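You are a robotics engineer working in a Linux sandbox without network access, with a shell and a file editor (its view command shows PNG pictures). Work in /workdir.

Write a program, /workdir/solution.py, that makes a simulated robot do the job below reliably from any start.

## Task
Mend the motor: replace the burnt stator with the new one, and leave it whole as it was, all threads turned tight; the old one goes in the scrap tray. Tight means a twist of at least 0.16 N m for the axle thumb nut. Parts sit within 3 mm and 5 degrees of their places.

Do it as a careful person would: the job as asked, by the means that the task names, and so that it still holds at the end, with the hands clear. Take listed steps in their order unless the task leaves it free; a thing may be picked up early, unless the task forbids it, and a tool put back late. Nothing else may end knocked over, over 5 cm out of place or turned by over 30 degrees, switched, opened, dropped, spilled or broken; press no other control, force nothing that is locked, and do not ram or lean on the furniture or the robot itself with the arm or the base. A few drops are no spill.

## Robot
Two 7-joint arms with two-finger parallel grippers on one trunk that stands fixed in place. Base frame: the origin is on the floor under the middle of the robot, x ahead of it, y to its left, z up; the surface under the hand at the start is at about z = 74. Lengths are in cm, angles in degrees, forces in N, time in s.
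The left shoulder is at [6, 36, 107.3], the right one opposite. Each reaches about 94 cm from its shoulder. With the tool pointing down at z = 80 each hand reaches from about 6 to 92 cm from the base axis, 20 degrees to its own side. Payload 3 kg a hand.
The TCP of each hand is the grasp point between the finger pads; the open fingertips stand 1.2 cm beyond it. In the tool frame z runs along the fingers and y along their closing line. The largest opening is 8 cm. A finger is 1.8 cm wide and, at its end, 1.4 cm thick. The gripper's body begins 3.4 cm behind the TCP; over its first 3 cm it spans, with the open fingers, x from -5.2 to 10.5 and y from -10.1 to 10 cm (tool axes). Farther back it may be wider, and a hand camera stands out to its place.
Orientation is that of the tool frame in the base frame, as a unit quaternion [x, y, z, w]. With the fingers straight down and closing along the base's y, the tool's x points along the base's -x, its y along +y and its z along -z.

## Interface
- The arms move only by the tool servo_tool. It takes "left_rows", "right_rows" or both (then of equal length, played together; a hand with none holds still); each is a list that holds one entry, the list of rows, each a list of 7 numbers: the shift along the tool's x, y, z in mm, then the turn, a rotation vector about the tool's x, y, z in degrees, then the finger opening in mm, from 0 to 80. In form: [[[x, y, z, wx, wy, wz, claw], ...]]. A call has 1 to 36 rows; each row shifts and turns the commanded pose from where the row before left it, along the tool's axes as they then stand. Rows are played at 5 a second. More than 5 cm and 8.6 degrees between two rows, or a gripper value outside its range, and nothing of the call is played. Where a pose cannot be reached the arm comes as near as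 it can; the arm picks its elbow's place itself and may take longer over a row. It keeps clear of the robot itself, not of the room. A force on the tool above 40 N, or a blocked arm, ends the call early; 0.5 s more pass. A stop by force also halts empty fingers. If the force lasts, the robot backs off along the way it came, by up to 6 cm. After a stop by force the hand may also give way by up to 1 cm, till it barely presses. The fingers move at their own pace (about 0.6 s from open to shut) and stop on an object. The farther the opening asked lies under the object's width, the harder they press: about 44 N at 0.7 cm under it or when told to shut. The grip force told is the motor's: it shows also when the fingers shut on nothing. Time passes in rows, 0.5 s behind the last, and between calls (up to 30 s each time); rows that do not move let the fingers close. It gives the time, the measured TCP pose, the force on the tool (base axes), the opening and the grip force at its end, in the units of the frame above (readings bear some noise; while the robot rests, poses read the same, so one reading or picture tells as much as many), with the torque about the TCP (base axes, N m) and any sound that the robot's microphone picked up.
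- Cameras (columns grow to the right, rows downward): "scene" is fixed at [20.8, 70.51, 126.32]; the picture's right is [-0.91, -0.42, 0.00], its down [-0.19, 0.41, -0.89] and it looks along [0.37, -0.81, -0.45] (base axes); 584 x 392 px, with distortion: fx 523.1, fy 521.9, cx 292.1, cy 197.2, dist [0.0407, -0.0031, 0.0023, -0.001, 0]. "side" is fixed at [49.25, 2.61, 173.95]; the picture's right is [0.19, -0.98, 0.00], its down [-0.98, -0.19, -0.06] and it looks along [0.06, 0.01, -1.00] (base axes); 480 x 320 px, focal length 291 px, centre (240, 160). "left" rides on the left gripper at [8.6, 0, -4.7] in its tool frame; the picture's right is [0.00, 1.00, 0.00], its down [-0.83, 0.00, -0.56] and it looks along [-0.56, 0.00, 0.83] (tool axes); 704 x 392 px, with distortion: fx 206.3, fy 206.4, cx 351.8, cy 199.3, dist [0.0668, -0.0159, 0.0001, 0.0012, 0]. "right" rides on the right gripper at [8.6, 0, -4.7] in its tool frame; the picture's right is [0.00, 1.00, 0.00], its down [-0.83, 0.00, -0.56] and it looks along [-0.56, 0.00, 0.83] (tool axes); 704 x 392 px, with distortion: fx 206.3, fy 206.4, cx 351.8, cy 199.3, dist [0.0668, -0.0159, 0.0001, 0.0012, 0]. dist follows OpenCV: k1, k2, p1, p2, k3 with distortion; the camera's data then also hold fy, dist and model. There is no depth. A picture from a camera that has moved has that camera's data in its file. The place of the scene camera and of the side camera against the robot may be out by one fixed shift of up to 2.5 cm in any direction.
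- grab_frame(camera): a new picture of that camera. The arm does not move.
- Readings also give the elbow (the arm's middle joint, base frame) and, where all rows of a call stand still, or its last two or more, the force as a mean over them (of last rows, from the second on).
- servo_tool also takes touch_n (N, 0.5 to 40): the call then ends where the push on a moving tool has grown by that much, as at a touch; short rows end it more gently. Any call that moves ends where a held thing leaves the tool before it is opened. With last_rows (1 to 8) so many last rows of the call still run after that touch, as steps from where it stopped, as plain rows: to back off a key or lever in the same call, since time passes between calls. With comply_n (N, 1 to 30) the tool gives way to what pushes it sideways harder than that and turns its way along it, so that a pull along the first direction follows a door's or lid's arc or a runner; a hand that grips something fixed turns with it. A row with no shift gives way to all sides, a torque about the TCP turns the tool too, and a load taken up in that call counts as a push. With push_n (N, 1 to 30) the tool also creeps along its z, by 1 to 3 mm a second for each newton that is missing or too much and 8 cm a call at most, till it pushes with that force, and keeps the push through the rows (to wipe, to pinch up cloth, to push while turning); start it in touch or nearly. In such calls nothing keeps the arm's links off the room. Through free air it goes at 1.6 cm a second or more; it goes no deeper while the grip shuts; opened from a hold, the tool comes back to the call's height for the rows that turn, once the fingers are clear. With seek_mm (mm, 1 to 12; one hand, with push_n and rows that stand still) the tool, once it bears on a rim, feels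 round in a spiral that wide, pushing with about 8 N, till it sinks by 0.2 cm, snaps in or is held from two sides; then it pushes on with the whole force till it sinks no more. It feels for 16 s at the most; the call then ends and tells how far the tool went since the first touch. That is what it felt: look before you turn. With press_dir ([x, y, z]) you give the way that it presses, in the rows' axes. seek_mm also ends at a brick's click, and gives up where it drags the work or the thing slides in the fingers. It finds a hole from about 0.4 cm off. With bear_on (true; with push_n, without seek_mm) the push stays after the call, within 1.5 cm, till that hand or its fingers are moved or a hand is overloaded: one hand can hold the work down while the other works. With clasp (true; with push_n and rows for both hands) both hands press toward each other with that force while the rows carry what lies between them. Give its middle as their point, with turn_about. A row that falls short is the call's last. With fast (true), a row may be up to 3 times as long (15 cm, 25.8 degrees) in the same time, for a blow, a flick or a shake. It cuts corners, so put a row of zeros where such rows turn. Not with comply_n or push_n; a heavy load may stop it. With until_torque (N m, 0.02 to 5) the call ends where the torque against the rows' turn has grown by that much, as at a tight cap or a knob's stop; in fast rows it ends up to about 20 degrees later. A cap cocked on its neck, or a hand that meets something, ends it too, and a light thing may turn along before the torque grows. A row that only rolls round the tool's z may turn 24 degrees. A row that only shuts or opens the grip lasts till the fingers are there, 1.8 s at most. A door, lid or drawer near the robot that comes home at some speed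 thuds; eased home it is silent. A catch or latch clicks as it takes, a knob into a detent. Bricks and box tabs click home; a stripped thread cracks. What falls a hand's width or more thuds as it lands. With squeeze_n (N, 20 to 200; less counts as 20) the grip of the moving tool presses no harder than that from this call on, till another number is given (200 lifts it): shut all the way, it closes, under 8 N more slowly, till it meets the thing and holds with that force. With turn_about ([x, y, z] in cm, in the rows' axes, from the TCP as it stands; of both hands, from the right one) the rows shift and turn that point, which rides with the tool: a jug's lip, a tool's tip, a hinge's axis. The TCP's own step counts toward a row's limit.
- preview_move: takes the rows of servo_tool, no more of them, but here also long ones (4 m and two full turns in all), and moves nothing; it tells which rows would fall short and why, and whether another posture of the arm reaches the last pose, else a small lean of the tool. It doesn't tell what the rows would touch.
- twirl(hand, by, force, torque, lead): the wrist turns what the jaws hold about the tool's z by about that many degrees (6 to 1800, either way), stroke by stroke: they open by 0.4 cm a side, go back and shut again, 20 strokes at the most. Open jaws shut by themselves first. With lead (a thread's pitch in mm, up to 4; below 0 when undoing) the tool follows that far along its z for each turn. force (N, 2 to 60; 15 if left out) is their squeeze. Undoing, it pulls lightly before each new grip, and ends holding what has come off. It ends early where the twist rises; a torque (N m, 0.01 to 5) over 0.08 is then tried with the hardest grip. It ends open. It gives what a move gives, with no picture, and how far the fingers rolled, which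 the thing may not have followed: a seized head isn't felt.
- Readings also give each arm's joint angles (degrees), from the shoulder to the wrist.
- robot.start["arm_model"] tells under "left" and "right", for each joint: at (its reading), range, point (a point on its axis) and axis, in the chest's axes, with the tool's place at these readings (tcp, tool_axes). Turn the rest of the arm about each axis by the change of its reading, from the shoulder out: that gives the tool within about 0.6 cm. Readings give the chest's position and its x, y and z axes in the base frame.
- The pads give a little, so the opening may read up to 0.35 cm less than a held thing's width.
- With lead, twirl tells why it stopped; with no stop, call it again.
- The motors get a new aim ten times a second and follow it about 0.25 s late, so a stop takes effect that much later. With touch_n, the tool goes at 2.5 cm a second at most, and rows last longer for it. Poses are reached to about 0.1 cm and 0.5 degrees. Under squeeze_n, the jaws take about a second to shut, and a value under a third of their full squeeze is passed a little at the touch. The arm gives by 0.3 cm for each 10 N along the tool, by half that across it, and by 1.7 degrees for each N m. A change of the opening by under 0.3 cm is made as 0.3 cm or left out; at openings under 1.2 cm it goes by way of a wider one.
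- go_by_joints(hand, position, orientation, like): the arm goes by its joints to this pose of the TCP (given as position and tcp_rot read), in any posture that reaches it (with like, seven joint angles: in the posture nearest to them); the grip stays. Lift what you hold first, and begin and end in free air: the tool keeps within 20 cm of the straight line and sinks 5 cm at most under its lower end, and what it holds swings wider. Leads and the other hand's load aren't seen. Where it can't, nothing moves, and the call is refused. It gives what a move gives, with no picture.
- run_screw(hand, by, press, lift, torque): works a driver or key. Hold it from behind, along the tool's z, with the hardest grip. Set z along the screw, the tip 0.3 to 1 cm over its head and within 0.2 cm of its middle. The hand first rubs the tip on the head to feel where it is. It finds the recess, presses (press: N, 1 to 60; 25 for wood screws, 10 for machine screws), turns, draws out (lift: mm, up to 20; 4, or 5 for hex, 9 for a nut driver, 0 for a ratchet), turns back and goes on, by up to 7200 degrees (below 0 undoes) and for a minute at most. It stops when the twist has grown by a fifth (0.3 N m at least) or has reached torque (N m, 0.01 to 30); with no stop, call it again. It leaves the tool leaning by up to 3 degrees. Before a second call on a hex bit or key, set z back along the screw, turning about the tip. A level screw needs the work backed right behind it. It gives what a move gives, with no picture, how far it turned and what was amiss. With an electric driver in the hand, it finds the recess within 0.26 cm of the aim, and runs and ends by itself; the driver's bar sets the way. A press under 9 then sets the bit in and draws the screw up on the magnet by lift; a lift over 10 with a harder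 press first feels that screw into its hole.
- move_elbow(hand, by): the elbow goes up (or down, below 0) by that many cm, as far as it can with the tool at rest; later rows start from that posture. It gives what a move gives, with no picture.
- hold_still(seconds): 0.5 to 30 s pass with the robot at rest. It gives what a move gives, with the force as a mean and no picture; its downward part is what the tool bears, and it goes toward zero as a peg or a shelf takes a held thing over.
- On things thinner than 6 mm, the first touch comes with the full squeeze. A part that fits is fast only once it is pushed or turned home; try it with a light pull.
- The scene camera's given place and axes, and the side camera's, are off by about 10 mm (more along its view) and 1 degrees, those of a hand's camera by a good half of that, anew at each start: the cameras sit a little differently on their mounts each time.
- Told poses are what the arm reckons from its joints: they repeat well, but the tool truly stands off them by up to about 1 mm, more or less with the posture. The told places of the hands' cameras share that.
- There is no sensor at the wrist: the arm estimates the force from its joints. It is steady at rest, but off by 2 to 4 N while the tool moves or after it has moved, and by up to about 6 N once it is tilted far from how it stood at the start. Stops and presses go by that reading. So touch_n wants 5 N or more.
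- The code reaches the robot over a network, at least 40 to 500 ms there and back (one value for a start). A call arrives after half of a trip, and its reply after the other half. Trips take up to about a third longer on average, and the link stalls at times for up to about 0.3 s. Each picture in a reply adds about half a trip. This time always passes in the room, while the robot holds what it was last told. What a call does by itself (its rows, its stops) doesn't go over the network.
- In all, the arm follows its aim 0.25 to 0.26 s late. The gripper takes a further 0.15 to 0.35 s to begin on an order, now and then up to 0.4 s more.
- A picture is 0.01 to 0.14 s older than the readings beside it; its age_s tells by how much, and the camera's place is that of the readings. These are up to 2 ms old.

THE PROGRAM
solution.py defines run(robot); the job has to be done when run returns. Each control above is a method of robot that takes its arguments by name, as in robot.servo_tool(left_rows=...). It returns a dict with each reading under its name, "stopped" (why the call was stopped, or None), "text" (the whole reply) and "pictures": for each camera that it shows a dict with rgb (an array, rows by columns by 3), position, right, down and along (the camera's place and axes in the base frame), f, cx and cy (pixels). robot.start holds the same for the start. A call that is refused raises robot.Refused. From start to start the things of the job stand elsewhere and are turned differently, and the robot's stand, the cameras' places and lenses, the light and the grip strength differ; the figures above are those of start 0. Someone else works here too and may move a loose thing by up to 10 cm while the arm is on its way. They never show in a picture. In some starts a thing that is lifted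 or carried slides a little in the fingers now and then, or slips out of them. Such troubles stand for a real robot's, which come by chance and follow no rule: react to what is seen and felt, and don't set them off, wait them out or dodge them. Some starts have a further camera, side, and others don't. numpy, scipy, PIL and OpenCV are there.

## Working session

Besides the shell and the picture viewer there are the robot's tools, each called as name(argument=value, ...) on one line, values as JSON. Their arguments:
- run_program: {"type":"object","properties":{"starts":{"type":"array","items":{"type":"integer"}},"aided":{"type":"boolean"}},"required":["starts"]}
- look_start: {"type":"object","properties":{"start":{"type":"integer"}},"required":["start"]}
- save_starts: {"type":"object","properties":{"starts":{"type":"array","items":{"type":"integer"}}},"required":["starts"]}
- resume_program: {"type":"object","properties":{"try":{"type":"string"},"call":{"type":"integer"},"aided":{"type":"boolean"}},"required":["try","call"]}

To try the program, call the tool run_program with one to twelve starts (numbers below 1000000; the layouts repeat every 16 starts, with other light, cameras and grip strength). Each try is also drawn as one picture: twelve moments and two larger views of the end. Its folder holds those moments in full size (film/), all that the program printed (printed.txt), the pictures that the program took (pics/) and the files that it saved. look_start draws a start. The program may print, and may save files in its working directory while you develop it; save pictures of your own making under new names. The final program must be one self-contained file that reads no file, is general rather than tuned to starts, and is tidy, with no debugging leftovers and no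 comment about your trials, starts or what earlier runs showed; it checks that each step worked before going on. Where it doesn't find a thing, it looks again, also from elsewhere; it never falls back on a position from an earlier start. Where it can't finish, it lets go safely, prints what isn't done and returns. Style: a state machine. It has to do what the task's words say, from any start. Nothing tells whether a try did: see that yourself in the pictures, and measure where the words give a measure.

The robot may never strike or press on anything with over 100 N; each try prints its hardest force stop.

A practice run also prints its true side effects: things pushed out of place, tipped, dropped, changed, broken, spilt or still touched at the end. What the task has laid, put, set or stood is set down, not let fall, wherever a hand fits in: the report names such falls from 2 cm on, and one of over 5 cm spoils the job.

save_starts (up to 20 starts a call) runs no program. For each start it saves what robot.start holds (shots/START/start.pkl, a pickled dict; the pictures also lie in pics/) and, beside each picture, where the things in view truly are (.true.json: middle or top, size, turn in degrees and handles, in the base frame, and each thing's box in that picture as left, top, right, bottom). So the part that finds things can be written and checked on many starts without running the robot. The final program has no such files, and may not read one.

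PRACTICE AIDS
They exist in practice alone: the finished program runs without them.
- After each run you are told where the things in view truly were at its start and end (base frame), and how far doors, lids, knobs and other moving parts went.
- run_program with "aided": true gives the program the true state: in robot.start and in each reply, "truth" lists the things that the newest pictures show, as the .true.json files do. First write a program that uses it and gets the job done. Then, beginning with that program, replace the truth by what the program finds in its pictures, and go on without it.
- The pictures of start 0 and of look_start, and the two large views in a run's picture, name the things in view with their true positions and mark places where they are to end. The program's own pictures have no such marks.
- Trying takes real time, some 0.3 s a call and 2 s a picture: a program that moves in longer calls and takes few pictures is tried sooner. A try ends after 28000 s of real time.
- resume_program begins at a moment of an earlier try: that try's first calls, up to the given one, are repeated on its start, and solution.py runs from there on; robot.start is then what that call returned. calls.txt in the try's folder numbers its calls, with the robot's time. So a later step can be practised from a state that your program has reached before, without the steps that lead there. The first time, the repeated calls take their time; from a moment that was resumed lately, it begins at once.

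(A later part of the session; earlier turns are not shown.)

```bash
cd /workdir; cat src/d_arm.py src/e_scene.py
```

```text
# ---------------------------------------------------------------- the arms

DOWN = Frame((0, 0, 0), np.diag([-1.0, 1.0, -1.0]))
UP = np.array([0, 0, 1.0, 0, 0])
FINGERTIP = 1.27
GRIP = 1.4                                  # height of the TCP over the underside of a small part
LEAN_RANGE = (-28, 48)                      # between these the hand keeps off the table
WRIST_BACK, WRIST_SIDE, ARM_LENGTH = 20.7, 8.8, 71.9
REST, STRETCHED = (31, 0, 0.5), (64, 0, 0.5)    # places in free air, from the shoulder
KEEP_OFF = 27.0                             # how far a hand stays from where the other one rests
# Boxes in the tool frame, as (x, y, z) spans; a finger's y counts from the face of its pad.
FINGER = (((-0.9, 0.9), (0.0, 1.45), (-0.9, FINGERTIP)), ((-0.9, 0.9), (0.3, 2.0), (-1.6, -0.9)),
          ((-0.9, 0.9), (0.8, 2.7), (-3.4, -1.6)))
HAND = (((-2.0, 2.0), (-9.7, 9.7), (-5.8, -3.35)), ((-3.0, 3.0), (-10.2, 10.2), (-10.0, -5.8)),
        ((-5.2, -2.5), (-1.9, 1.9), (-9.0, -4.4)), ((8.2, 10.3), (-1.6, 1.6), (-5.8, -4.8)),
        ((6.8, 11.2), (-1.6, 1.6), (-9.0, -5.8)), ((-4.4, 4.4), (-10.0, 10.0), (-15.0, -11.0)),
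        ((-5.0, 5.0), (-5.0, 5.0), (-25.0, -21.0)))


def tool_frame(pose):
    return Frame.at(*pose) @ DOWN


def tip_depth(lean):
    """How far the fingers reach below the TCP."""
    return FINGERTIP * np.cos(np.radians(lean)) + 0.9 * np.sin(np.radians(abs(lean)))


def release_lean(held):
    """The lean at which a hand lays its part down, and the tilt that the part then has.

    A part that is too far over to be righted in one go is stood on its rim first.
    """
    up = held.axes[:, 2]
    upright = np.degrees(np.arctan2(up[0], -up[2]))
    lean = np.clip(upright, *LEAN_RANGE)
    if abs(upright - lean) > 40:
        lean = np.clip(upright - 90 * np.sign(upright), *LEAN_RANGE)
    return lean, upright - lean


def placing(part, held, place, yaw):
    """The pose of a hand that rests its part on a place."""
    lean, _ = release_lean(held)
    load = (tool_frame((0, 0, 0, yaw, lean)) @ held).outward(part.skin())
    depth = max(-load[:, 2].min(), tip_depth(lean))
    return np.array([*(place[:2] - load[:, :2].mean(axis=0)), place[2] + depth, yaw, lean])


def skin(boxes):
    """Points all over the faces of boxes."""
    points = []
    for spans in boxes:
        axes = [np.linspace(low, high, int(np.ceil((high - low) / 0.8)) + 1) for low, high in spans]
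        grid = np.stack(np.meshgrid(*axes, indexing="ij"), axis=-1).reshape(-1, 3)
        points.append(grid[(np.isclose(grid, grid.min(axis=0)) | np.isclose(grid, grid.max(axis=0))).any(axis=1)])
    return np.vstack(points)


FINGER_SKIN, HAND_SKIN = skin(FINGER), skin(HAND)


def finger_skins(opening):
    return [(FINGER_SKIN + (0, opening / 2, 0)) * (1, side, 1) for side in (1, -1)]


class Arm:
    """One arm with its hand and camera. It keeps track of the pose that the rows have commanded."""

    def __init__(self, robot, side):
        self.robot, self.side = robot, side
        self.outwards = 1 if side == "left" else -1
        self.reading = robot.start
        model = robot.start["arm_model"][side]
        self.shoulder = np.add(robot.start["chest position"], model["point"][1])
        self.rest, self.stretched = (np.array([*(self.shoulder + place), 0, 0]) for place in (REST, STRETCHED))
        self.roll_range = model["range"][6]
        self.roll_sense = np.sign(model["axis"][6][2])
        self.aim = self.tool
        self.pose = np.array([*self.aim.origin, (self.aim @ DOWN).yaw, 0.0])
        self.roll_zero = self.read("joint angles")[6] - self.roll_sense * (self.pose[3] - self.bearing(self.pose))
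        self.opening = min(self.gap, 8.0)
        self.mount = np.zeros(6)
        self.bias = None        # how far this arm reckons the stand off its known place; None till calibrated
        self.held = None        # the frame of the part in the hand, in the tool frame

    def read(self, name):
        return self.reading[f"{self.side}_{name}"]

    @property
    def tool(self):
        return Frame(self.read("position"), Rotation.from_quat(self.read("tcp_rot")).as_matrix())

    @property
    def gap(self):
        return self.read("finger_gap")

    def bearing(self, place):
        return np.degrees(np.arctan2(place[1] - self.shoulder[1], place[0] - self.shoulder[0]))

    def roll_at(self, pose):
        return self.roll_zero + self.roll_sense * (pose[3] - self.bearing(pose))

    def stretch(self, pose):
        """How far the wrist is from the shoulder at a pose."""
        tool = tool_frame(pose)
        along = tool.axes[:, 2]
        out = tool.origin - WRIST_BACK * along - self.shoulder
        across = out - (out @ along) * along
        return np.linalg.norm(out - WRIST_SIDE * across / np.linalg.norm(across))

    def reaches(self, pose, margin=1.0):
        low, high = self.roll_range
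        return (25 < self.stretch(pose) < ARM_LENGTH - margin and low + 12 < self.roll_at(pose) < high - 12
                and apart(pose, self.rest[:2] * (1, -1)) > KEEP_OFF)

    def within_reach(self, pose):
        """The pose, drawn in toward the shoulder as far as needed."""
        pose = np.array(pose, float)
        while self.stretch(pose) > ARM_LENGTH - 0.3:
            pose[:2] += 0.005 * (self.shoulder[:2] - pose[:2])
        return pose

    def look(self):
        picture = self.robot.grab_frame(camera=self.side)["pictures"][self.side]
        return View(picture, self.mount, [self.tool.outward(points) for points in finger_skins(self.gap)])

    def rows_through(self, poses):
        rows = []
        for pose in poses:
            step = self.aim.inverse() @ tool_frame(pose)
            shift = np.round(step.origin * 10, 1)
            turn = np.round(Rotation.from_matrix(step.axes).as_rotvec(degrees=True), 1)
            if abs(turn[2]) > 8.2:
                turn[:2] = 0
            self.aim = self.aim @ Frame(shift / 10, turned(turn))
            self.pose = np.array(pose, float)
            rows.append([*shift.tolist(), *turn.tolist(), 10.0 * self.opening])
        return rows

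    def rows_to(self, pose, step=3.5):
        change = np.asarray(pose, float) - self.pose
        count = int(max(np.linalg.norm(change[:3]) / step, np.linalg.norm(change[3:]) / 7.5) + 0.999) or 1
        return self.rows_through([self.pose + change * k / count for k in range(1, count + 1)])

    def rows_round(self, pivot, turn, rise=0.0):
        """Rows that roll the upright hand about a vertical line."""
        count = int(np.ceil(abs(turn) / 22.5)) or 1
        start, arm = self.pose, self.pose[:2] - pivot[:2]
        return self.rows_through([
            (*(pivot[:2] + turned((0, 0, turn * share))[:2, :2] @ arm), start[2] + rise * share,
             start[3] + turn * share, 0.0) for share in np.arange(1, count + 1) / count])

    def rows_grip(self, opening):
        self.opening = float(np.clip(opening, 0, 8))
        return self.rows_rest(1)

    def rows_rest(self, count):
        return [[0.0] * 6 + [10.0 * self.opening]] * count

    def send(self, rows, bearing=False, **options):
        """Play rows; False if they were stopped. `bearing`: the hand ends in touch with something fixed."""
        for first in range(0, len(rows), 36):
            try:
                self.reading = self.robot.servo_tool(**{f"{self.side}_rows": [rows[first:first + 36]]}, **options)
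            except self.robot.Refused:
                self.take_reading_as_aim()
                raise
            if self.reading["stopped"]:
                self.take_reading_as_aim()
                if "left the tool" in self.reading["stopped"]:
                    raise Trouble("it slipped from the fingers")
                return False
        if not bearing:
            error = self.aim.inverse() @ self.tool
            if np.linalg.norm(error.origin) > 0.6:
                self.take_reading_as_aim()
                raise OutOfReach("the arm fell short of its pose")
            self.aim = self.aim @ Frame(error.origin / 2, turned(Rotation.from_matrix(error.axes).as_rotvec(True) / 2))
        return True

    def take_reading_as_aim(self):
        self.aim = self.tool
        yaw, lean, _ = Rotation.from_matrix((self.aim @ DOWN).axes).as_euler("ZYX", degrees=True)
        about = self.bearing(self.aim.origin) + self.roll_sense * (self.read("joint angles")[6] - self.roll_zero)
        self.pose = np.array([*self.aim.origin, about + wrap(yaw - about), lean])

    def move(self, pose, step=3.5):
        if not self.send(self.rows_to(pose, step) + self.rows_rest(1)):
            raise Trouble("the hand met something on its way")

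    def settle(self, pose):
        """Go to a pose as exactly as the arm can."""
        for _ in range(4):
            self.move(pose, 1.0)
            if apart(self.tool.origin, pose) < 0.035:
                return

    def feel(self, pose, force, step=0.4, bearing=False):
        """Go slowly to a pose; False if the hand is held up twice on the way."""
        return any(self.send(self.rows_to(pose, step), bearing, touch_n=force) for _ in range(2))

    def grip(self, opening, bearing=False):
        self.send(self.rows_grip(opening), bearing)

    def seek(self):
        """Feel round for the way down. A stop by touch ends it, since that leaves the hand barely pressing."""
        if self.send(self.rows_rest(8), bearing=True, push_n=8, seek_mm=4):
            self.take_reading_as_aim()
            self.send(self.rows_to(self.pose - UP, 0.1), bearing=True, touch_n=5)

    def press(self, force):
        """Push down in small steps till the work gives way or the push has reached a force; then ease off."""
        before = self.tool.origin[2]
        for step in (0.3, 0.3, *[0.12] * 12):
            if (not self.send(self.rows_to(self.pose - step * UP, 0.15), bearing=True)
                    or self.tool.origin[2] < before - 0.1 or self.read("wrist_force")[2] > force):
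                break
        self.send(self.rows_to(self.pose + (self.tool.origin[2] - self.pose[2]) * UP), bearing=True)

    @property
    def is_wound_up(self):
        """Whether the shoulder has twisted so far that it would soon meet its stop."""
        return abs(self.read("joint angles")[0]) > 85

    def unwind(self):
        """Take the plain posture for the present pose, which has to lie straight ahead of the shoulder."""
        like = list(self.read("joint angles"))
        like[:3], like[4], like[6] = (0.0, 20.0, 0.0), 0.0, float(self.roll_at(self.pose))
        self.reading = self.robot.go_by_joints(
            hand=self.side, position=self.read("position"), orientation=self.read("tcp_rot"), like=like)
        self.take_reading_as_aim()

    def tuck_elbow(self):
        """Raise an elbow that has drifted sideways, where walls may be."""
        elbow = np.array(self.read("elbow"))
        if apart(elbow, self.shoulder) * abs(np.sin(np.radians(self.bearing(elbow) - self.bearing(self.pose)))) > 14:
            self.reading = self.robot.move_elbow(hand=self.side, by=10)
            self.take_reading_as_aim()


# ---------------------------------------------------------------- the bench

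class Solid:
    """A block, given by its middle and half sizes; with `rounding`, its upright edges are rounded."""

    def __init__(self, frame, middle, half, rounding=0.0):
        self.frame = frame @ Frame.at(*middle)
        self.half, self.rounding = np.array(half, float), rounding
        self.top = self.frame.origin[2] + np.abs(self.frame.axes[2]) @ self.half

    @classmethod
    def cylinder(cls, frame, radius, low, high):
        return cls(frame, (0, 0, (low + high) / 2), (radius, radius, (high - low) / 2), radius)

    def distance(self, points):
        over = np.abs(self.frame.inward(points)) - self.half
        flat = over[:, :2] + self.rounding
        side = np.hypot(*np.maximum(flat, 0).T) + np.minimum(flat.max(axis=1), 0) - self.rounding
        return np.hypot(np.maximum(side, 0), np.maximum(over[:, 2], 0)) + np.minimum(np.maximum(side, over[:, 2]), 0)


class Bench:
    """Where the things on the table are, and how much room they leave."""

    def __init__(self):
        self.stand = self.tray = self.leaflet = None
        self.parts = make_parts()
        self.overviews = []
        self.clutter = []       # solids that were felt but not seen

    @property
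    def table(self):
        return self.stand.origin[2]

    def on_axle(self, height, yaw=0.0):
        return Frame.at(*self.stand.origin[:2], self.table + height, yaw)

    def is_on_axle(self, part):
        return part.frame is not None and part.frame.tilt < 0.1 and apart(part.frame.origin, self.stand.origin) < 0.5

    def is_askew(self, part):
        """Whether a part neither sits on the axle nor lies flat."""
        place = part.frame.origin
        return not self.is_on_axle(part) and (part.frame.tilt > 0.1 or abs(place[2] - self.floor(place)) > 0.1)

    def stack(self):
        """The parts on the axle, from the bottom up."""
        return sorted(filter(self.is_on_axle, self.parts), key=lambda part: part.frame.origin[2] + part.height)

    def is_seated(self, part):
        turn = wrap(part.frame.yaw - self.stand.yaw - part.home) if part.period == 360 else 0.0
        return self.is_on_axle(part) and abs(part.frame.origin[2] - self.table - part.seat) < 0.2 and abs(turn) < 4

    def in_tray(self, place, margin=0.0):
        return (np.abs(self.tray.inward(place)[..., :2]) < np.array(TRAY[:2]) - margin).all(axis=-1)

    def is_scrapped(self, part):
        """Whether a part lies in the tray, in any attitude."""
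        if part.frame is None:
            return False
        middle = part.frame.outward((0, 0, part.height / 2))
        return self.in_tray(middle, TRAY_WALL + 0.5) and middle[2] < self.table + TRAY[2] + 0.2

    def floor(self, place):
        """The height of the level surface under a place."""
        if (np.abs(self.stand.inward(place)[:2]) < PLATE[:2]).all():
            return self.table + PLATE[2]
        return self.table + (TRAY_FLOOR if self.in_tray(place) else 0.0)

    def hidden(self, part=None):
        """What must not be taken for a part: the leaflet with its pictures, and the tray if it has the same colour."""
        face = list(product(np.linspace(-LEAFLET_HALF, LEAFLET_HALF, 22), np.linspace(0.8, LEAFLET_LENGTH, 16)))
        bodies = [] if self.leaflet is None else [self.leaflet.outward(on_leaflet(face))]
        if part is not None and part.tint == "red":
            rim = border(rectangle(*TRAY[:2]), 0.2, 1.0)
            bodies.append(self.tray.outward(np.vstack([raised(rim, 0), raised(rim, TRAY[2])])))
        return bodies

    def backdrop(self):
        """The leaflet's board: the only thing that stands as high as a hand at the axle."""
        if self.leaflet is None:
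            return []
        board = self.leaflet @ Frame.at(0, 0, 0, 0, 90 - LEAFLET_SLOPE)
        return [Solid(board, (6, 0, LEAFLET_LENGTH / 2), (6.2, LEAFLET_HALF + 0.3, LEAFLET_LENGTH / 2))]

    def solids(self, but=None):
        stand, (x, y, z), wall = self.stand, TRAY, TRAY_WALL / 2
        solids = [Solid(stand, (0, 0, PLATE[2] / 2), (*PLATE[:2], PLATE[2] / 2)),
                  Solid(stand, (0, 1.6, 2.0), (1.3, 7.8, 2.0)),
                  *(Solid(stand, (0, place, CLAMP[2] / 2), (*CLAMP[:2], CLAMP[2] / 2)) for place in CLAMP_PLACES),
                  Solid.cylinder(stand, 2.5, 3.6, 4.8), Solid.cylinder(stand, 0.9, 4.8, 6.0),
                  Solid.cylinder(stand, 0.45, 6.0, AXLE_TOP)]
        for side in (1, -1):
            solids += [Solid(self.tray, (side * (x - wall), 0, z / 2), (wall, y, z / 2)),
                       Solid(self.tray, (0, side * (y - wall), z / 2), (x, wall, z / 2))]
        solids += [Solid.cylinder(part.frame, part.radius, 0, part.height)
                   for part in self.parts if part is not but and part.frame is not None]
        return solids + self.backdrop() + self.clutter

    def room(self, solids, pose, opening, load=None):
        """How far the hand keeps from the solids, up to 3 cm.

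        On its way (with a load, which may be empty) all count; else not those that lie under the fingers.
        """
        tool = tool_frame(pose)
        body = tool.outward(HAND_SKIN)
        ends = tool.outward(np.vstack(finger_skins(opening) + ([] if load is None else [load])))
        points, lowest = np.vstack([body, ends]), ends[:, 2].min()
        room = min(3.0, body[:, 2].min() - self.table)
        for solid in solids:
            near = body if load is None and solid.top < lowest - 0.05 else points
            near = near[near[:, 2] < solid.top + room]
            if len(near):
                room = min(room, solid.distance(near).min())
        return room

    def roomiest(self, options, solids):
        """The cheapest of (cost, pose, opening, ...) once a lack of room is priced in; None if all are too tight."""
        best, lowest = None, np.inf
        for option in sorted(options, key=lambda option: option[0]):
            cost, pose, opening = option[:3]
            if cost >= lowest:
                break
            for rise in (0, 1.5, 3, 4.5, 6.5, 9):
                room = self.room(solids, pose + rise * UP, opening)
                cost = max(cost, option[0] + 3 / min(room, 1.2) - 2.5) if room > 0.12 else np.inf
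                if cost >= lowest:
                    break
            else:
                best, lowest = option[1:], cost
        return best

    def is_bare_table(self, places, radius):
        """For each place, whether the overviews show nothing but table top round it."""
        points = places[:, None] + np.vstack([ring(radius, 0), ring(radius / 2, 0, 8)])
        shown = [pick(view.colours["table"] * view.clear_of(self.hidden()), view.project(points))
                 for view in self.overviews]
        return (np.max(shown, axis=0) > 0.5).mean(axis=1) > 0.9

    def can_lie(self, part, frame):
        """Whether a part can lie so: on the axle, or not inside anything else."""
        points = frame.outward(part.skin())
        middle = points.mean(axis=0, keepdims=True)
        if apart(middle[0], self.stand.origin) < 0.8 and middle[0, 2] > self.table + part.seat:
            return True
        return all(solid.distance(points).min() > -0.85 and solid.distance(middle)[0] > 0
                   for solid in self.solids(but=part))

    def confirm(self, part, views, guess, spread):
        """Lay a part's outline on the pictures near a guess: (how sure, its frame), or (0, None)."""
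        frame, share = fit(views, part.outline, guess, spread, CLOSING_IN)
        colour = match(views, part.marks, frame)
        likely = (share > part.least_share or spread is FIXED) and colour > 0.42 and self.can_lie(part, frame)
        frame = with_turn(views[0], part, frame) if likely else None
        return (0.0, None) if frame is None else (share + colour, frame)

    def spot(self, part, views, middle, reach):
        """The frame of a part that lies flat, or sits on the axle, within reach of a place; else None."""
        yaw = self.stand.yaw + part.home if part.frame is None else part.frame.yaw
        guesses = []
        for floor in self.table + np.array([0.0, TRAY_FLOOR, PLATE[2]]):
            for score, frame in search(views, part.marks, np.array([*middle[:2], floor]), reach, 0.2, (yaw,),
                                       self.hidden(), 3):
                if score > 0.35 and abs(self.floor(frame.origin) - floor) < 0.05:
                    guesses.append((frame, SLIDING))
        if apart(middle, self.stand.origin) < reach:
            frames = [self.on_axle(part.seat + rise, yaw) for rise in np.arange(0, part.play + 0.05, 0.1)]
            best = max(frames, key=lambda frame: match(views, part.marks, frame))
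            guesses.append((best, ON_AXLE if part.play else FIXED))
        results = [self.confirm(part, views, *guess) for guess in guesses]
        return max(results, key=lambda result: result[0], default=(0.0, None))[1]

    def suspects(self, part, views, middle, reach):
        """Places at any height where the views agree on a patch like the part: (score, place), best first.

        On the open table, where no known thing accounts for a patch, it counts more and may have any colour.
        """
        solids, found = self.solids(but=part), []
        for height, colour in product(np.arange(0.5, AXLE_TOP + 1, 0.4), (part.tint, "foreign")):
            if colour == "foreign" and height > part.radius + 0.5:
                continue
            level = np.array([*middle[:2], self.table + height])
            for score, frame in search(views, part.blot(colour), level, reach, 0.3, hidden=self.hidden(part), count=5):
                gap = min(solid.distance(frame.origin[None])[0] for solid in solids)
                in_the_open = gap > part.radius + 1.5
                rests = part.height / 4 < min(height, gap) < part.radius + 0.5
                if colour == "foreign":
                    found += [(score, frame.origin)] * bool(score > 0.4 and rests and in_the_open)
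                elif score > 0.2 and (rests or apart(frame.origin, self.stand.origin) < 0.6):
                    found.append((score + 0.25 * in_the_open, frame.origin))
        return sorted(found, key=lambda suspect: apart(suspect[1], middle) / 100 - suspect[0])

    def identify(self, part, views, place):
        """From close views of a place, the frame of the part, however it lies there; None if it is not there."""
        square = self.spot(part, views, place, 2)
        patches = [middle for tint, middle in self.suspects(part, views, place, 1.5)
                   if tint > part.least_tint and abs(middle[2] - place[2]) < 2]
        if not patches:
            return square
        frame, share = fit_tumbled(views, part, patches[0])
        if share < max(part.least_share, 0.45) or not self.can_lie(part, frame):
            return square
        agrees = square is not None and frame.tilt < 10 and abs(frame.origin[2] - square.origin[2]) < 0.35
        return square if agrees else frame

    def spot_tray(self, views, middle, reach):
        """Look for the tray near a place, and keep its frame if it is there."""
        (score, guess), = search(views, TRAY_MARKS, np.array([*middle[:2], self.table]), reach, 0.5,
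                                 range(-90, 90, 5), self.hidden())
        frame, share = max((fit(views, tray_outline, start, SLIDING_TURNING, (20, 12, 6, 3))
                            for start in (guess, self.tray)), key=lambda result: result[1])
        if score > 0.4:
            self.tray = frame if share > 0.3 else guess
        return score > 0.4
```

```bash
cd /workdir; sed -n 1,340p src/f_job.py
```

```text
# ---------------------------------------------------------------- the job

HOVER = 4.2             # a hand waits this far over a grasp or a set-down: above all loose things
CLEARANCE = 1.3         # room kept on the way from place to place
SAG = 0.75              # how far a part may have slid down between the fingers
LEANS = range(-30, 50, 3)
SLACKS = ((1.0, 0.0), (0.6, 1.5), (0.35, 4.0))      # gap beside each open finger, and its cost
SURVEYS = ((48, 20), (58, 16), (38, 24), (50, 32))
LOOKOUTS = ((0, 0), (-20, 0), (0, -22), (0, 22), (-20, -22), (-20, 22), (12, -30), (12, 30), (-34, 0))
NUT_SHUT, NUT_OPEN = 2.0, 3.7
NUT_REST = 8.62         # height at which the nut rests on the start of the thread
NUT_TWIST = 0.16        # N m
NUT_FLAT = 0.0104       # m: the lever with which the nut's corners prise the fingers apart
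MOST_TURNS = 11
MOST_STEPS, MOST_SETBACKS, MOST_SEARCHES = 150, 14, 2


class Job:
    """The state machine. Each state does one step, checks it, and returns the next state."""

    def __init__(self, robot):
        self.robot = robot
        self.arms = [Arm(robot, side) for side in ("left", "right")]
        self.bench = Bench()
        self.burnt, *self.rebuilt = self.bench.parts
        self.nut = self.rebuilt[-1]
        self.main = None        # the arm that works at the axle
        self.arm = None         # the arm that is out over the table
        self.part = None        # the part being dealt with
        self.last_seen = None   # where to begin looking for it
        self.just_found = None  # the part that was looked at closely since the last grasp
        self.misses = []        # the grasps tried in vain since the last one that held
        self.vain_searches = 0
        self.tight = self.inspected = False

    def work(self):
        state, setbacks = self.survey, 0
        for _ in range(MOST_STEPS):
            try:
                state = state()
            except (Trouble, self.robot.Refused) as trouble:
                print(f"Setback in '{state.__name__}' ({self.part.name if self.part else 'stand'}): {trouble}")
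                setbacks += 1
                state = self.recover if self.main else self.survey
            if state is None:
                return
            if setbacks > MOST_SETBACKS:
                break
        self.give_up()

    # ------------------------------------------------------------ states

    def survey(self):
        """Find the leaflet, the stand and the tray roughly, from high up."""
        bench, middle = self.bench, np.array([72.0, 0.0, TABLE_ABOUT])
        for x, y in SURVEYS:
            for arm in self.arms:
                arm.move((x, y * arm.outwards, TABLE_ABOUT + 34, 0, 0))
            bench.overviews = views = [arm.look() for arm in self.arms]
            (score, leaflet), = search(views, LEAFLET_MARKS, middle, 50, 0.5, range(-60, 61, 3))
            bench.leaflet = leaflet if score > 0.36 else bench.leaflet
            (score, stand), = search(views, MOTOR_MARKS, middle, 50, 0.5, range(-90, 90, 4), bench.hidden())
            bench.stand = stand if score > 0.35 else bench.stand
            (score, tray), = search(views, TRAY_MARKS, middle, 50, 0.5, range(-90, 90, 5), bench.hidden())
            bench.tray = tray if score > 0.43 else bench.tray
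            if None not in (bench.leaflet, bench.stand, bench.tray):
                break
        if None in (bench.stand, bench.tray):
            raise Trouble("the stand or the tray is not to be seen")
        return self.measure

    def measure(self):
        """Measure the stand by sight and touch, with the arm that is nearer to it."""
        bench = self.bench
        arm = min(self.arms, key=lambda arm: apart(arm.shoulder, bench.stand.origin))
        self.switch_to(arm)
        bench.stand, views = self.calibrate()
        views.append(self.look_from(bench.stand.origin, 12.5, 0))
        above = np.array([*bench.stand.origin, 0, 0]) + (self.nut.seat + self.nut.height + FINGERTIP) * UP
        arm.grip(0)
        touched = not arm.feel(above - 1.5 * UP, 5, 0.1)
        rise = arm.tool.origin[2] - above[2]
        arm.send(arm.rows_to(arm.pose + 2 * UP) + arm.rows_grip(8))
        if not touched:
            raise Trouble("the nut is not where it was seen")
        bench.stand.origin[2] += rise
        bench.stand, share = fit(views, motor_outline, bench.stand, SLIDING_TURNING, (5, 3, 2, 1.5), MOUNT_SPREAD)
        if share < 0.55:
            raise Trouble("the stand's outline does not fit the pictures")
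        if bench.leaflet is not None:
            (_, bench.leaflet), = search(views[:2], LEAFLET_MARKS, np.array([*bench.leaflet.origin[:2], bench.table]),
                                         3, 0.2, bench.leaflet.yaw + np.arange(-7, 8))
        bench.spot_tray(views[:2], bench.tray.origin, 4)
        for part in (self.burnt, *self.rebuilt[1:]):
            part.frame = bench.on_axle(part.seat, bench.stand.yaw + part.home)
        (_, new), = search(views[:3], self.rebuilt[0].marks, bench.stand.origin, 40, 0.3, hidden=bench.hidden())
        self.main, self.last_seen, arm.bias = arm, new.origin, np.zeros(3)
        return self.choose

    def choose(self):
        """Decide from where the parts are what comes next."""
        bench, stack = self.bench, self.bench.stack()
        missing = [part for part in bench.parts if part.frame is None]
        if missing:
            self.part = missing[0]
            return self.find
        askew = list(filter(bench.is_askew, self.rebuilt if bench.is_scrapped(self.burnt) else bench.parts))
        if askew:
            self.part = askew[0]
            return self.pick
        if stack != self.rebuilt[:len(stack)] or not all(bench.is_seated(p) or p is self.nut for p in stack):
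            self.part = stack[-1]
            return self.unscrew if self.part is self.nut else self.pick
        if not bench.is_scrapped(self.burnt):
            self.part = self.burnt
            return self.pick
        if len(stack) < len(self.rebuilt):
            self.part = self.rebuilt[len(stack)]
            return self.pick
        if not self.tight:
            self.part = self.nut
            return self.screw_down
        return self.finish if self.inspected else self.inspect

    def find(self):
        """Look round one place after another, and look closely at whatever might be the part."""
        bench, part, ruled_out = self.bench, self.part, []
        for focus in (self.last_seen, *(bench.stand.origin + (x, y, 0) for x, y in LOOKOUTS)):
            suspects = bench.suspects(part, self.look_round(focus, 16), focus, 19)
            fresh = (place for _, place in suspects if all(np.linalg.norm(place - old) > 2 for old in ruled_out))
            for place in islice(fresh, 3):
                part.frame = bench.identify(part, self.look_round(place, place[2] - bench.table + 7), place)
                if part.frame is not None:
                    self.just_found = part
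                    return self.choose
                ruled_out.append(place)
        print(f"The {part.name} is not to be found.")
        self.vain_searches += 1
        return self.find if self.vain_searches < MOST_SEARCHES else self.give_up

    def unscrew(self):
        """Turn the nut stroke by stroke till it follows a light pull."""
        arm, nut = self.use(self.main), self.nut
        self.tight = False
        low, high = self.stroke()
        self.go_round_nut(low)
        for _ in range(int(MOST_TURNS * 360 / (high - low))):
            self.turn_nut(high - low)
            if not self.nut_is_threaded():
                return self.lift()
            arm.send(arm.rows_grip(NUT_OPEN) + arm.rows_round(nut.frame.origin, low - high))
        raise Trouble("it does not come off")

    def pick(self):
        """Take a part from the axle or from where it lies."""
        bench, part = self.bench, self.part
        just_found, self.just_found, self.inspected = part is self.just_found, None, False
        pose, opening, arm = self.plan_grasp()
        self.use(arm)
        self.misses.append(pose)
        if bench.is_on_axle(part):
            part.frame = Frame(part.frame.origin + arm.bias, part.frame.axes)
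            pose = pose + (*arm.bias, 0, 0)
        self.travel(pose + HOVER * UP, opening)
        if not bench.is_on_axle(part) and not bench.is_askew(part):
            change = self.look_again(just_found)
            if change is None:
                self.misses.pop()
                return self.choose
            pose = pose + change
            arm.move(pose + HOVER * UP)
        if not arm.feel(pose, 8):
            raise Trouble("the fingers met something on the way down")
        arm.settle(pose)
        arm.grip(0 if bench.is_askew(part) else part.width - 0.8, bearing=True)
        self.check_grip()
        self.misses.clear()
        return self.lift()

    def carry(self):
        """Decide where the part in the hand goes."""
        if self.destination(self.arm, self.arm.held) is None:
            return self.park
        return self.scrap if self.part is self.burnt else self.fit_on

    def park(self):
        """Lay the part on a free piece of the table."""
        pose, opening = self.plan_parking()
        square = (tool_frame(pose) @ self.arm.held).tilt < 8
        self.travel(pose + HOVER * UP)
        self.set_down(pose, opening)
        self.part.frame = self.bench.spot(self.part, [self.arm.look()], self.last_seen, 2) if square else None
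        return self.choose

    def scrap(self):
        """Lay the burnt stator in the tray."""
        arm, bench = self.arm, self.bench
        pose, opening = self.destination(arm, arm.held)
        self.travel(pose + HOVER * UP)
        planned = bench.tray
        self.find_tray(arm.look())
        if apart(bench.tray.origin, planned.origin) > 0.5 or abs(wrap(bench.tray.yaw - planned.yaw, 180)) > 8:
            return self.carry
        self.travel(pose + HOVER * UP)
        self.set_down(pose, opening)
        self.check_scrap()
        return self.choose

    def fit_on(self):
        """Put the part over the axle and feel it down to its seat."""
        arm, bench, part = self.arm, self.bench, self.part
        pose, opening = self.destination(arm, arm.held)
        self.travel(pose + (AXLE_TOP + CLEARANCE + 0.1 - part.seat) * UP)
        view = arm.look()
        if not self.measure_load(view) or self.destination(arm, arm.held) is None:
            return self.park
        stand, share = fit([view], stand_outline, bench.stand, SLIDING, (3, 2, 1.5))
        if share < 0.3 or apart(stand.origin, bench.stand.origin) > 0.3:
            stand = bench.stand
        turn = wrap(stand.yaw + part.home - (arm.aim @ arm.held).yaw) if part.period == 360 else 0.0
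        rest = NUT_REST if part is self.nut else part.seat
        for tweak in (0, 2.5, -2.5):
            seated = placing(part, arm.held, stand.origin + (0, 0, rest), pose[3] + turn + tweak)
            arm.settle(seated + (part.seat + part.entry + 0.3 - rest) * UP)
            arm.feel(seated - 0.1 * UP, 6, 0.15, bearing=True)
            if arm.tool.origin[2] - seated[2] > 0.2:
                arm.seek()
            self.check_grip()
            if arm.tool.origin[2] - seated[2] < (0.2 if part is self.nut else SAG):
                break
        else:
            raise Trouble("it does not go over the axle")
        if part is self.nut:
            return self.start_thread
        if part.push:
            arm.press(part.push)
        self.let_go(opening)
        part.frame = bench.spot(part, [arm.look()], bench.stand.origin, 1)
        return self.choose

    def start_thread(self):
        """Give the nut, which rests on the axle's tip, its first turn."""
        arm, nut = self.arm, self.nut
        nut.frame = self.bench.on_axle(NUT_REST, (arm.tool @ arm.held).yaw)
        self.turn_nut(self.turn_range()[0] - arm.pose[3], press=0.12)
        if not self.nut_is_threaded():
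            raise Trouble("its thread does not take")
        arm.held = None
        arm.grip(NUT_OPEN, bearing=True)
        return self.choose

    def screw_down(self):
        """Run the nut down stroke by stroke, till it bears a measured twist."""
        arm, bench, nut = self.use(self.main), self.bench, self.nut
        turns = 0
        while not self.tight:
            if turns > MOST_TURNS:
                raise Trouble("it does not get tight")
            low, high = self.stroke()
            self.go_round_nut(high)
            free = self.turn_nut(low - high, press=0.08, until_torque=2.5 * NUT_TWIST)
            arm.grip(NUT_OPEN, bearing=True)
            turns += max(high - arm.pose[3], 45) / 360
            if not free or nut.frame.origin[2] < bench.table + nut.seat + 0.01:
                self.tight = self.nut_resists()
        self.let_go(NUT_OPEN)
        nut.frame = bench.spot(nut, [arm.look()], bench.stand.origin, 1)
        if nut.frame is None:
            raise Trouble("it is not to be seen on the axle")
        return self.choose if bench.is_seated(nut) else self.unscrew

    def inspect(self):
        """Look once more whether the burnt stator lies in the tray."""
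        self.use(self.main)
        self.part, self.inspected = self.burnt, True
        self.check_scrap()
        return self.choose

    def finish(self):
        """Take the hands away."""
        self.switch_to(None)
        print("The motor is mended: new stator in, nut tight, burnt stator in the tray.")

    def recover(self):
        """Get the hand clear after a setback, and find out what became of the part."""
        arm, part = self.arm, self.part
        if arm.held is not None and not self.is_gripping():
            self.last_seen, arm.held = arm.tool.origin, None
        elif part.frame is not None:
            self.last_seen = part.frame.origin
        part.frame = None
        self.tight &= part is not self.nut
        if arm.held is None and arm.gap > arm.opening + 0.15:
            arm.grip(arm.gap + 1.2, bearing=True)
        rise = np.clip(self.bench.table + 12 - arm.pose[2], 0, None if self.near_axle() else HOVER)
        arm.move(arm.pose + rise * UP, 0.7)
        return self.choose if arm.held is None else self.park

    def give_up(self):
        """Lay down what is held, take the hands away, and say what is left to do."""
        steps = (self.recover, self.park, lambda: self.switch_to(None)) if self.main else ()
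        for step in steps:
            try:
                if step != self.park or self.arm.held is not None:
                    step()
            except (Trouble, self.robot.Refused) as trouble:
                print(f"Could not tidy up: {trouble}")
        stack = self.bench.stack() if self.main else []
        left = [f"{part.name} not fitted" for part in self.rebuilt if part not in stack or self.burnt in stack]
        if not (self.main and self.bench.is_scrapped(self.burnt)):
            left.append("burnt stator not in the tray")
        print("NOT DONE:", ", ".join(left + ["nut not tight"] * (not self.tight)) or "last check failed")

    # ------------------------------------------------------------ moving about

    def switch_to(self, arm):
        """Make way for an arm by drawing the other one back; with None, draw both back.

        An arm swings aside while it is stretched and then draws straight in, which keeps its elbow off the walls.
        """
        for other in self.arms:
            if other is not arm and apart(other.pose, other.rest) > 1:
                self.arm = other
                self.travel(other.stretched)
                self.travel(other.rest)
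        self.arm = arm or self.arm

    def use(self, arm):
        self.switch_to(arm)
        if arm.is_wound_up:
            self.travel(arm.stretched)
            arm.unwind()
        if arm.bias is None:
            arm.bias = self.calibrate()[0].origin - self.bench.stand.origin
        return arm

    def near_axle(self):
        return apart(self.arm.pose, self.bench.stand.origin) < 4

    def load(self):
```

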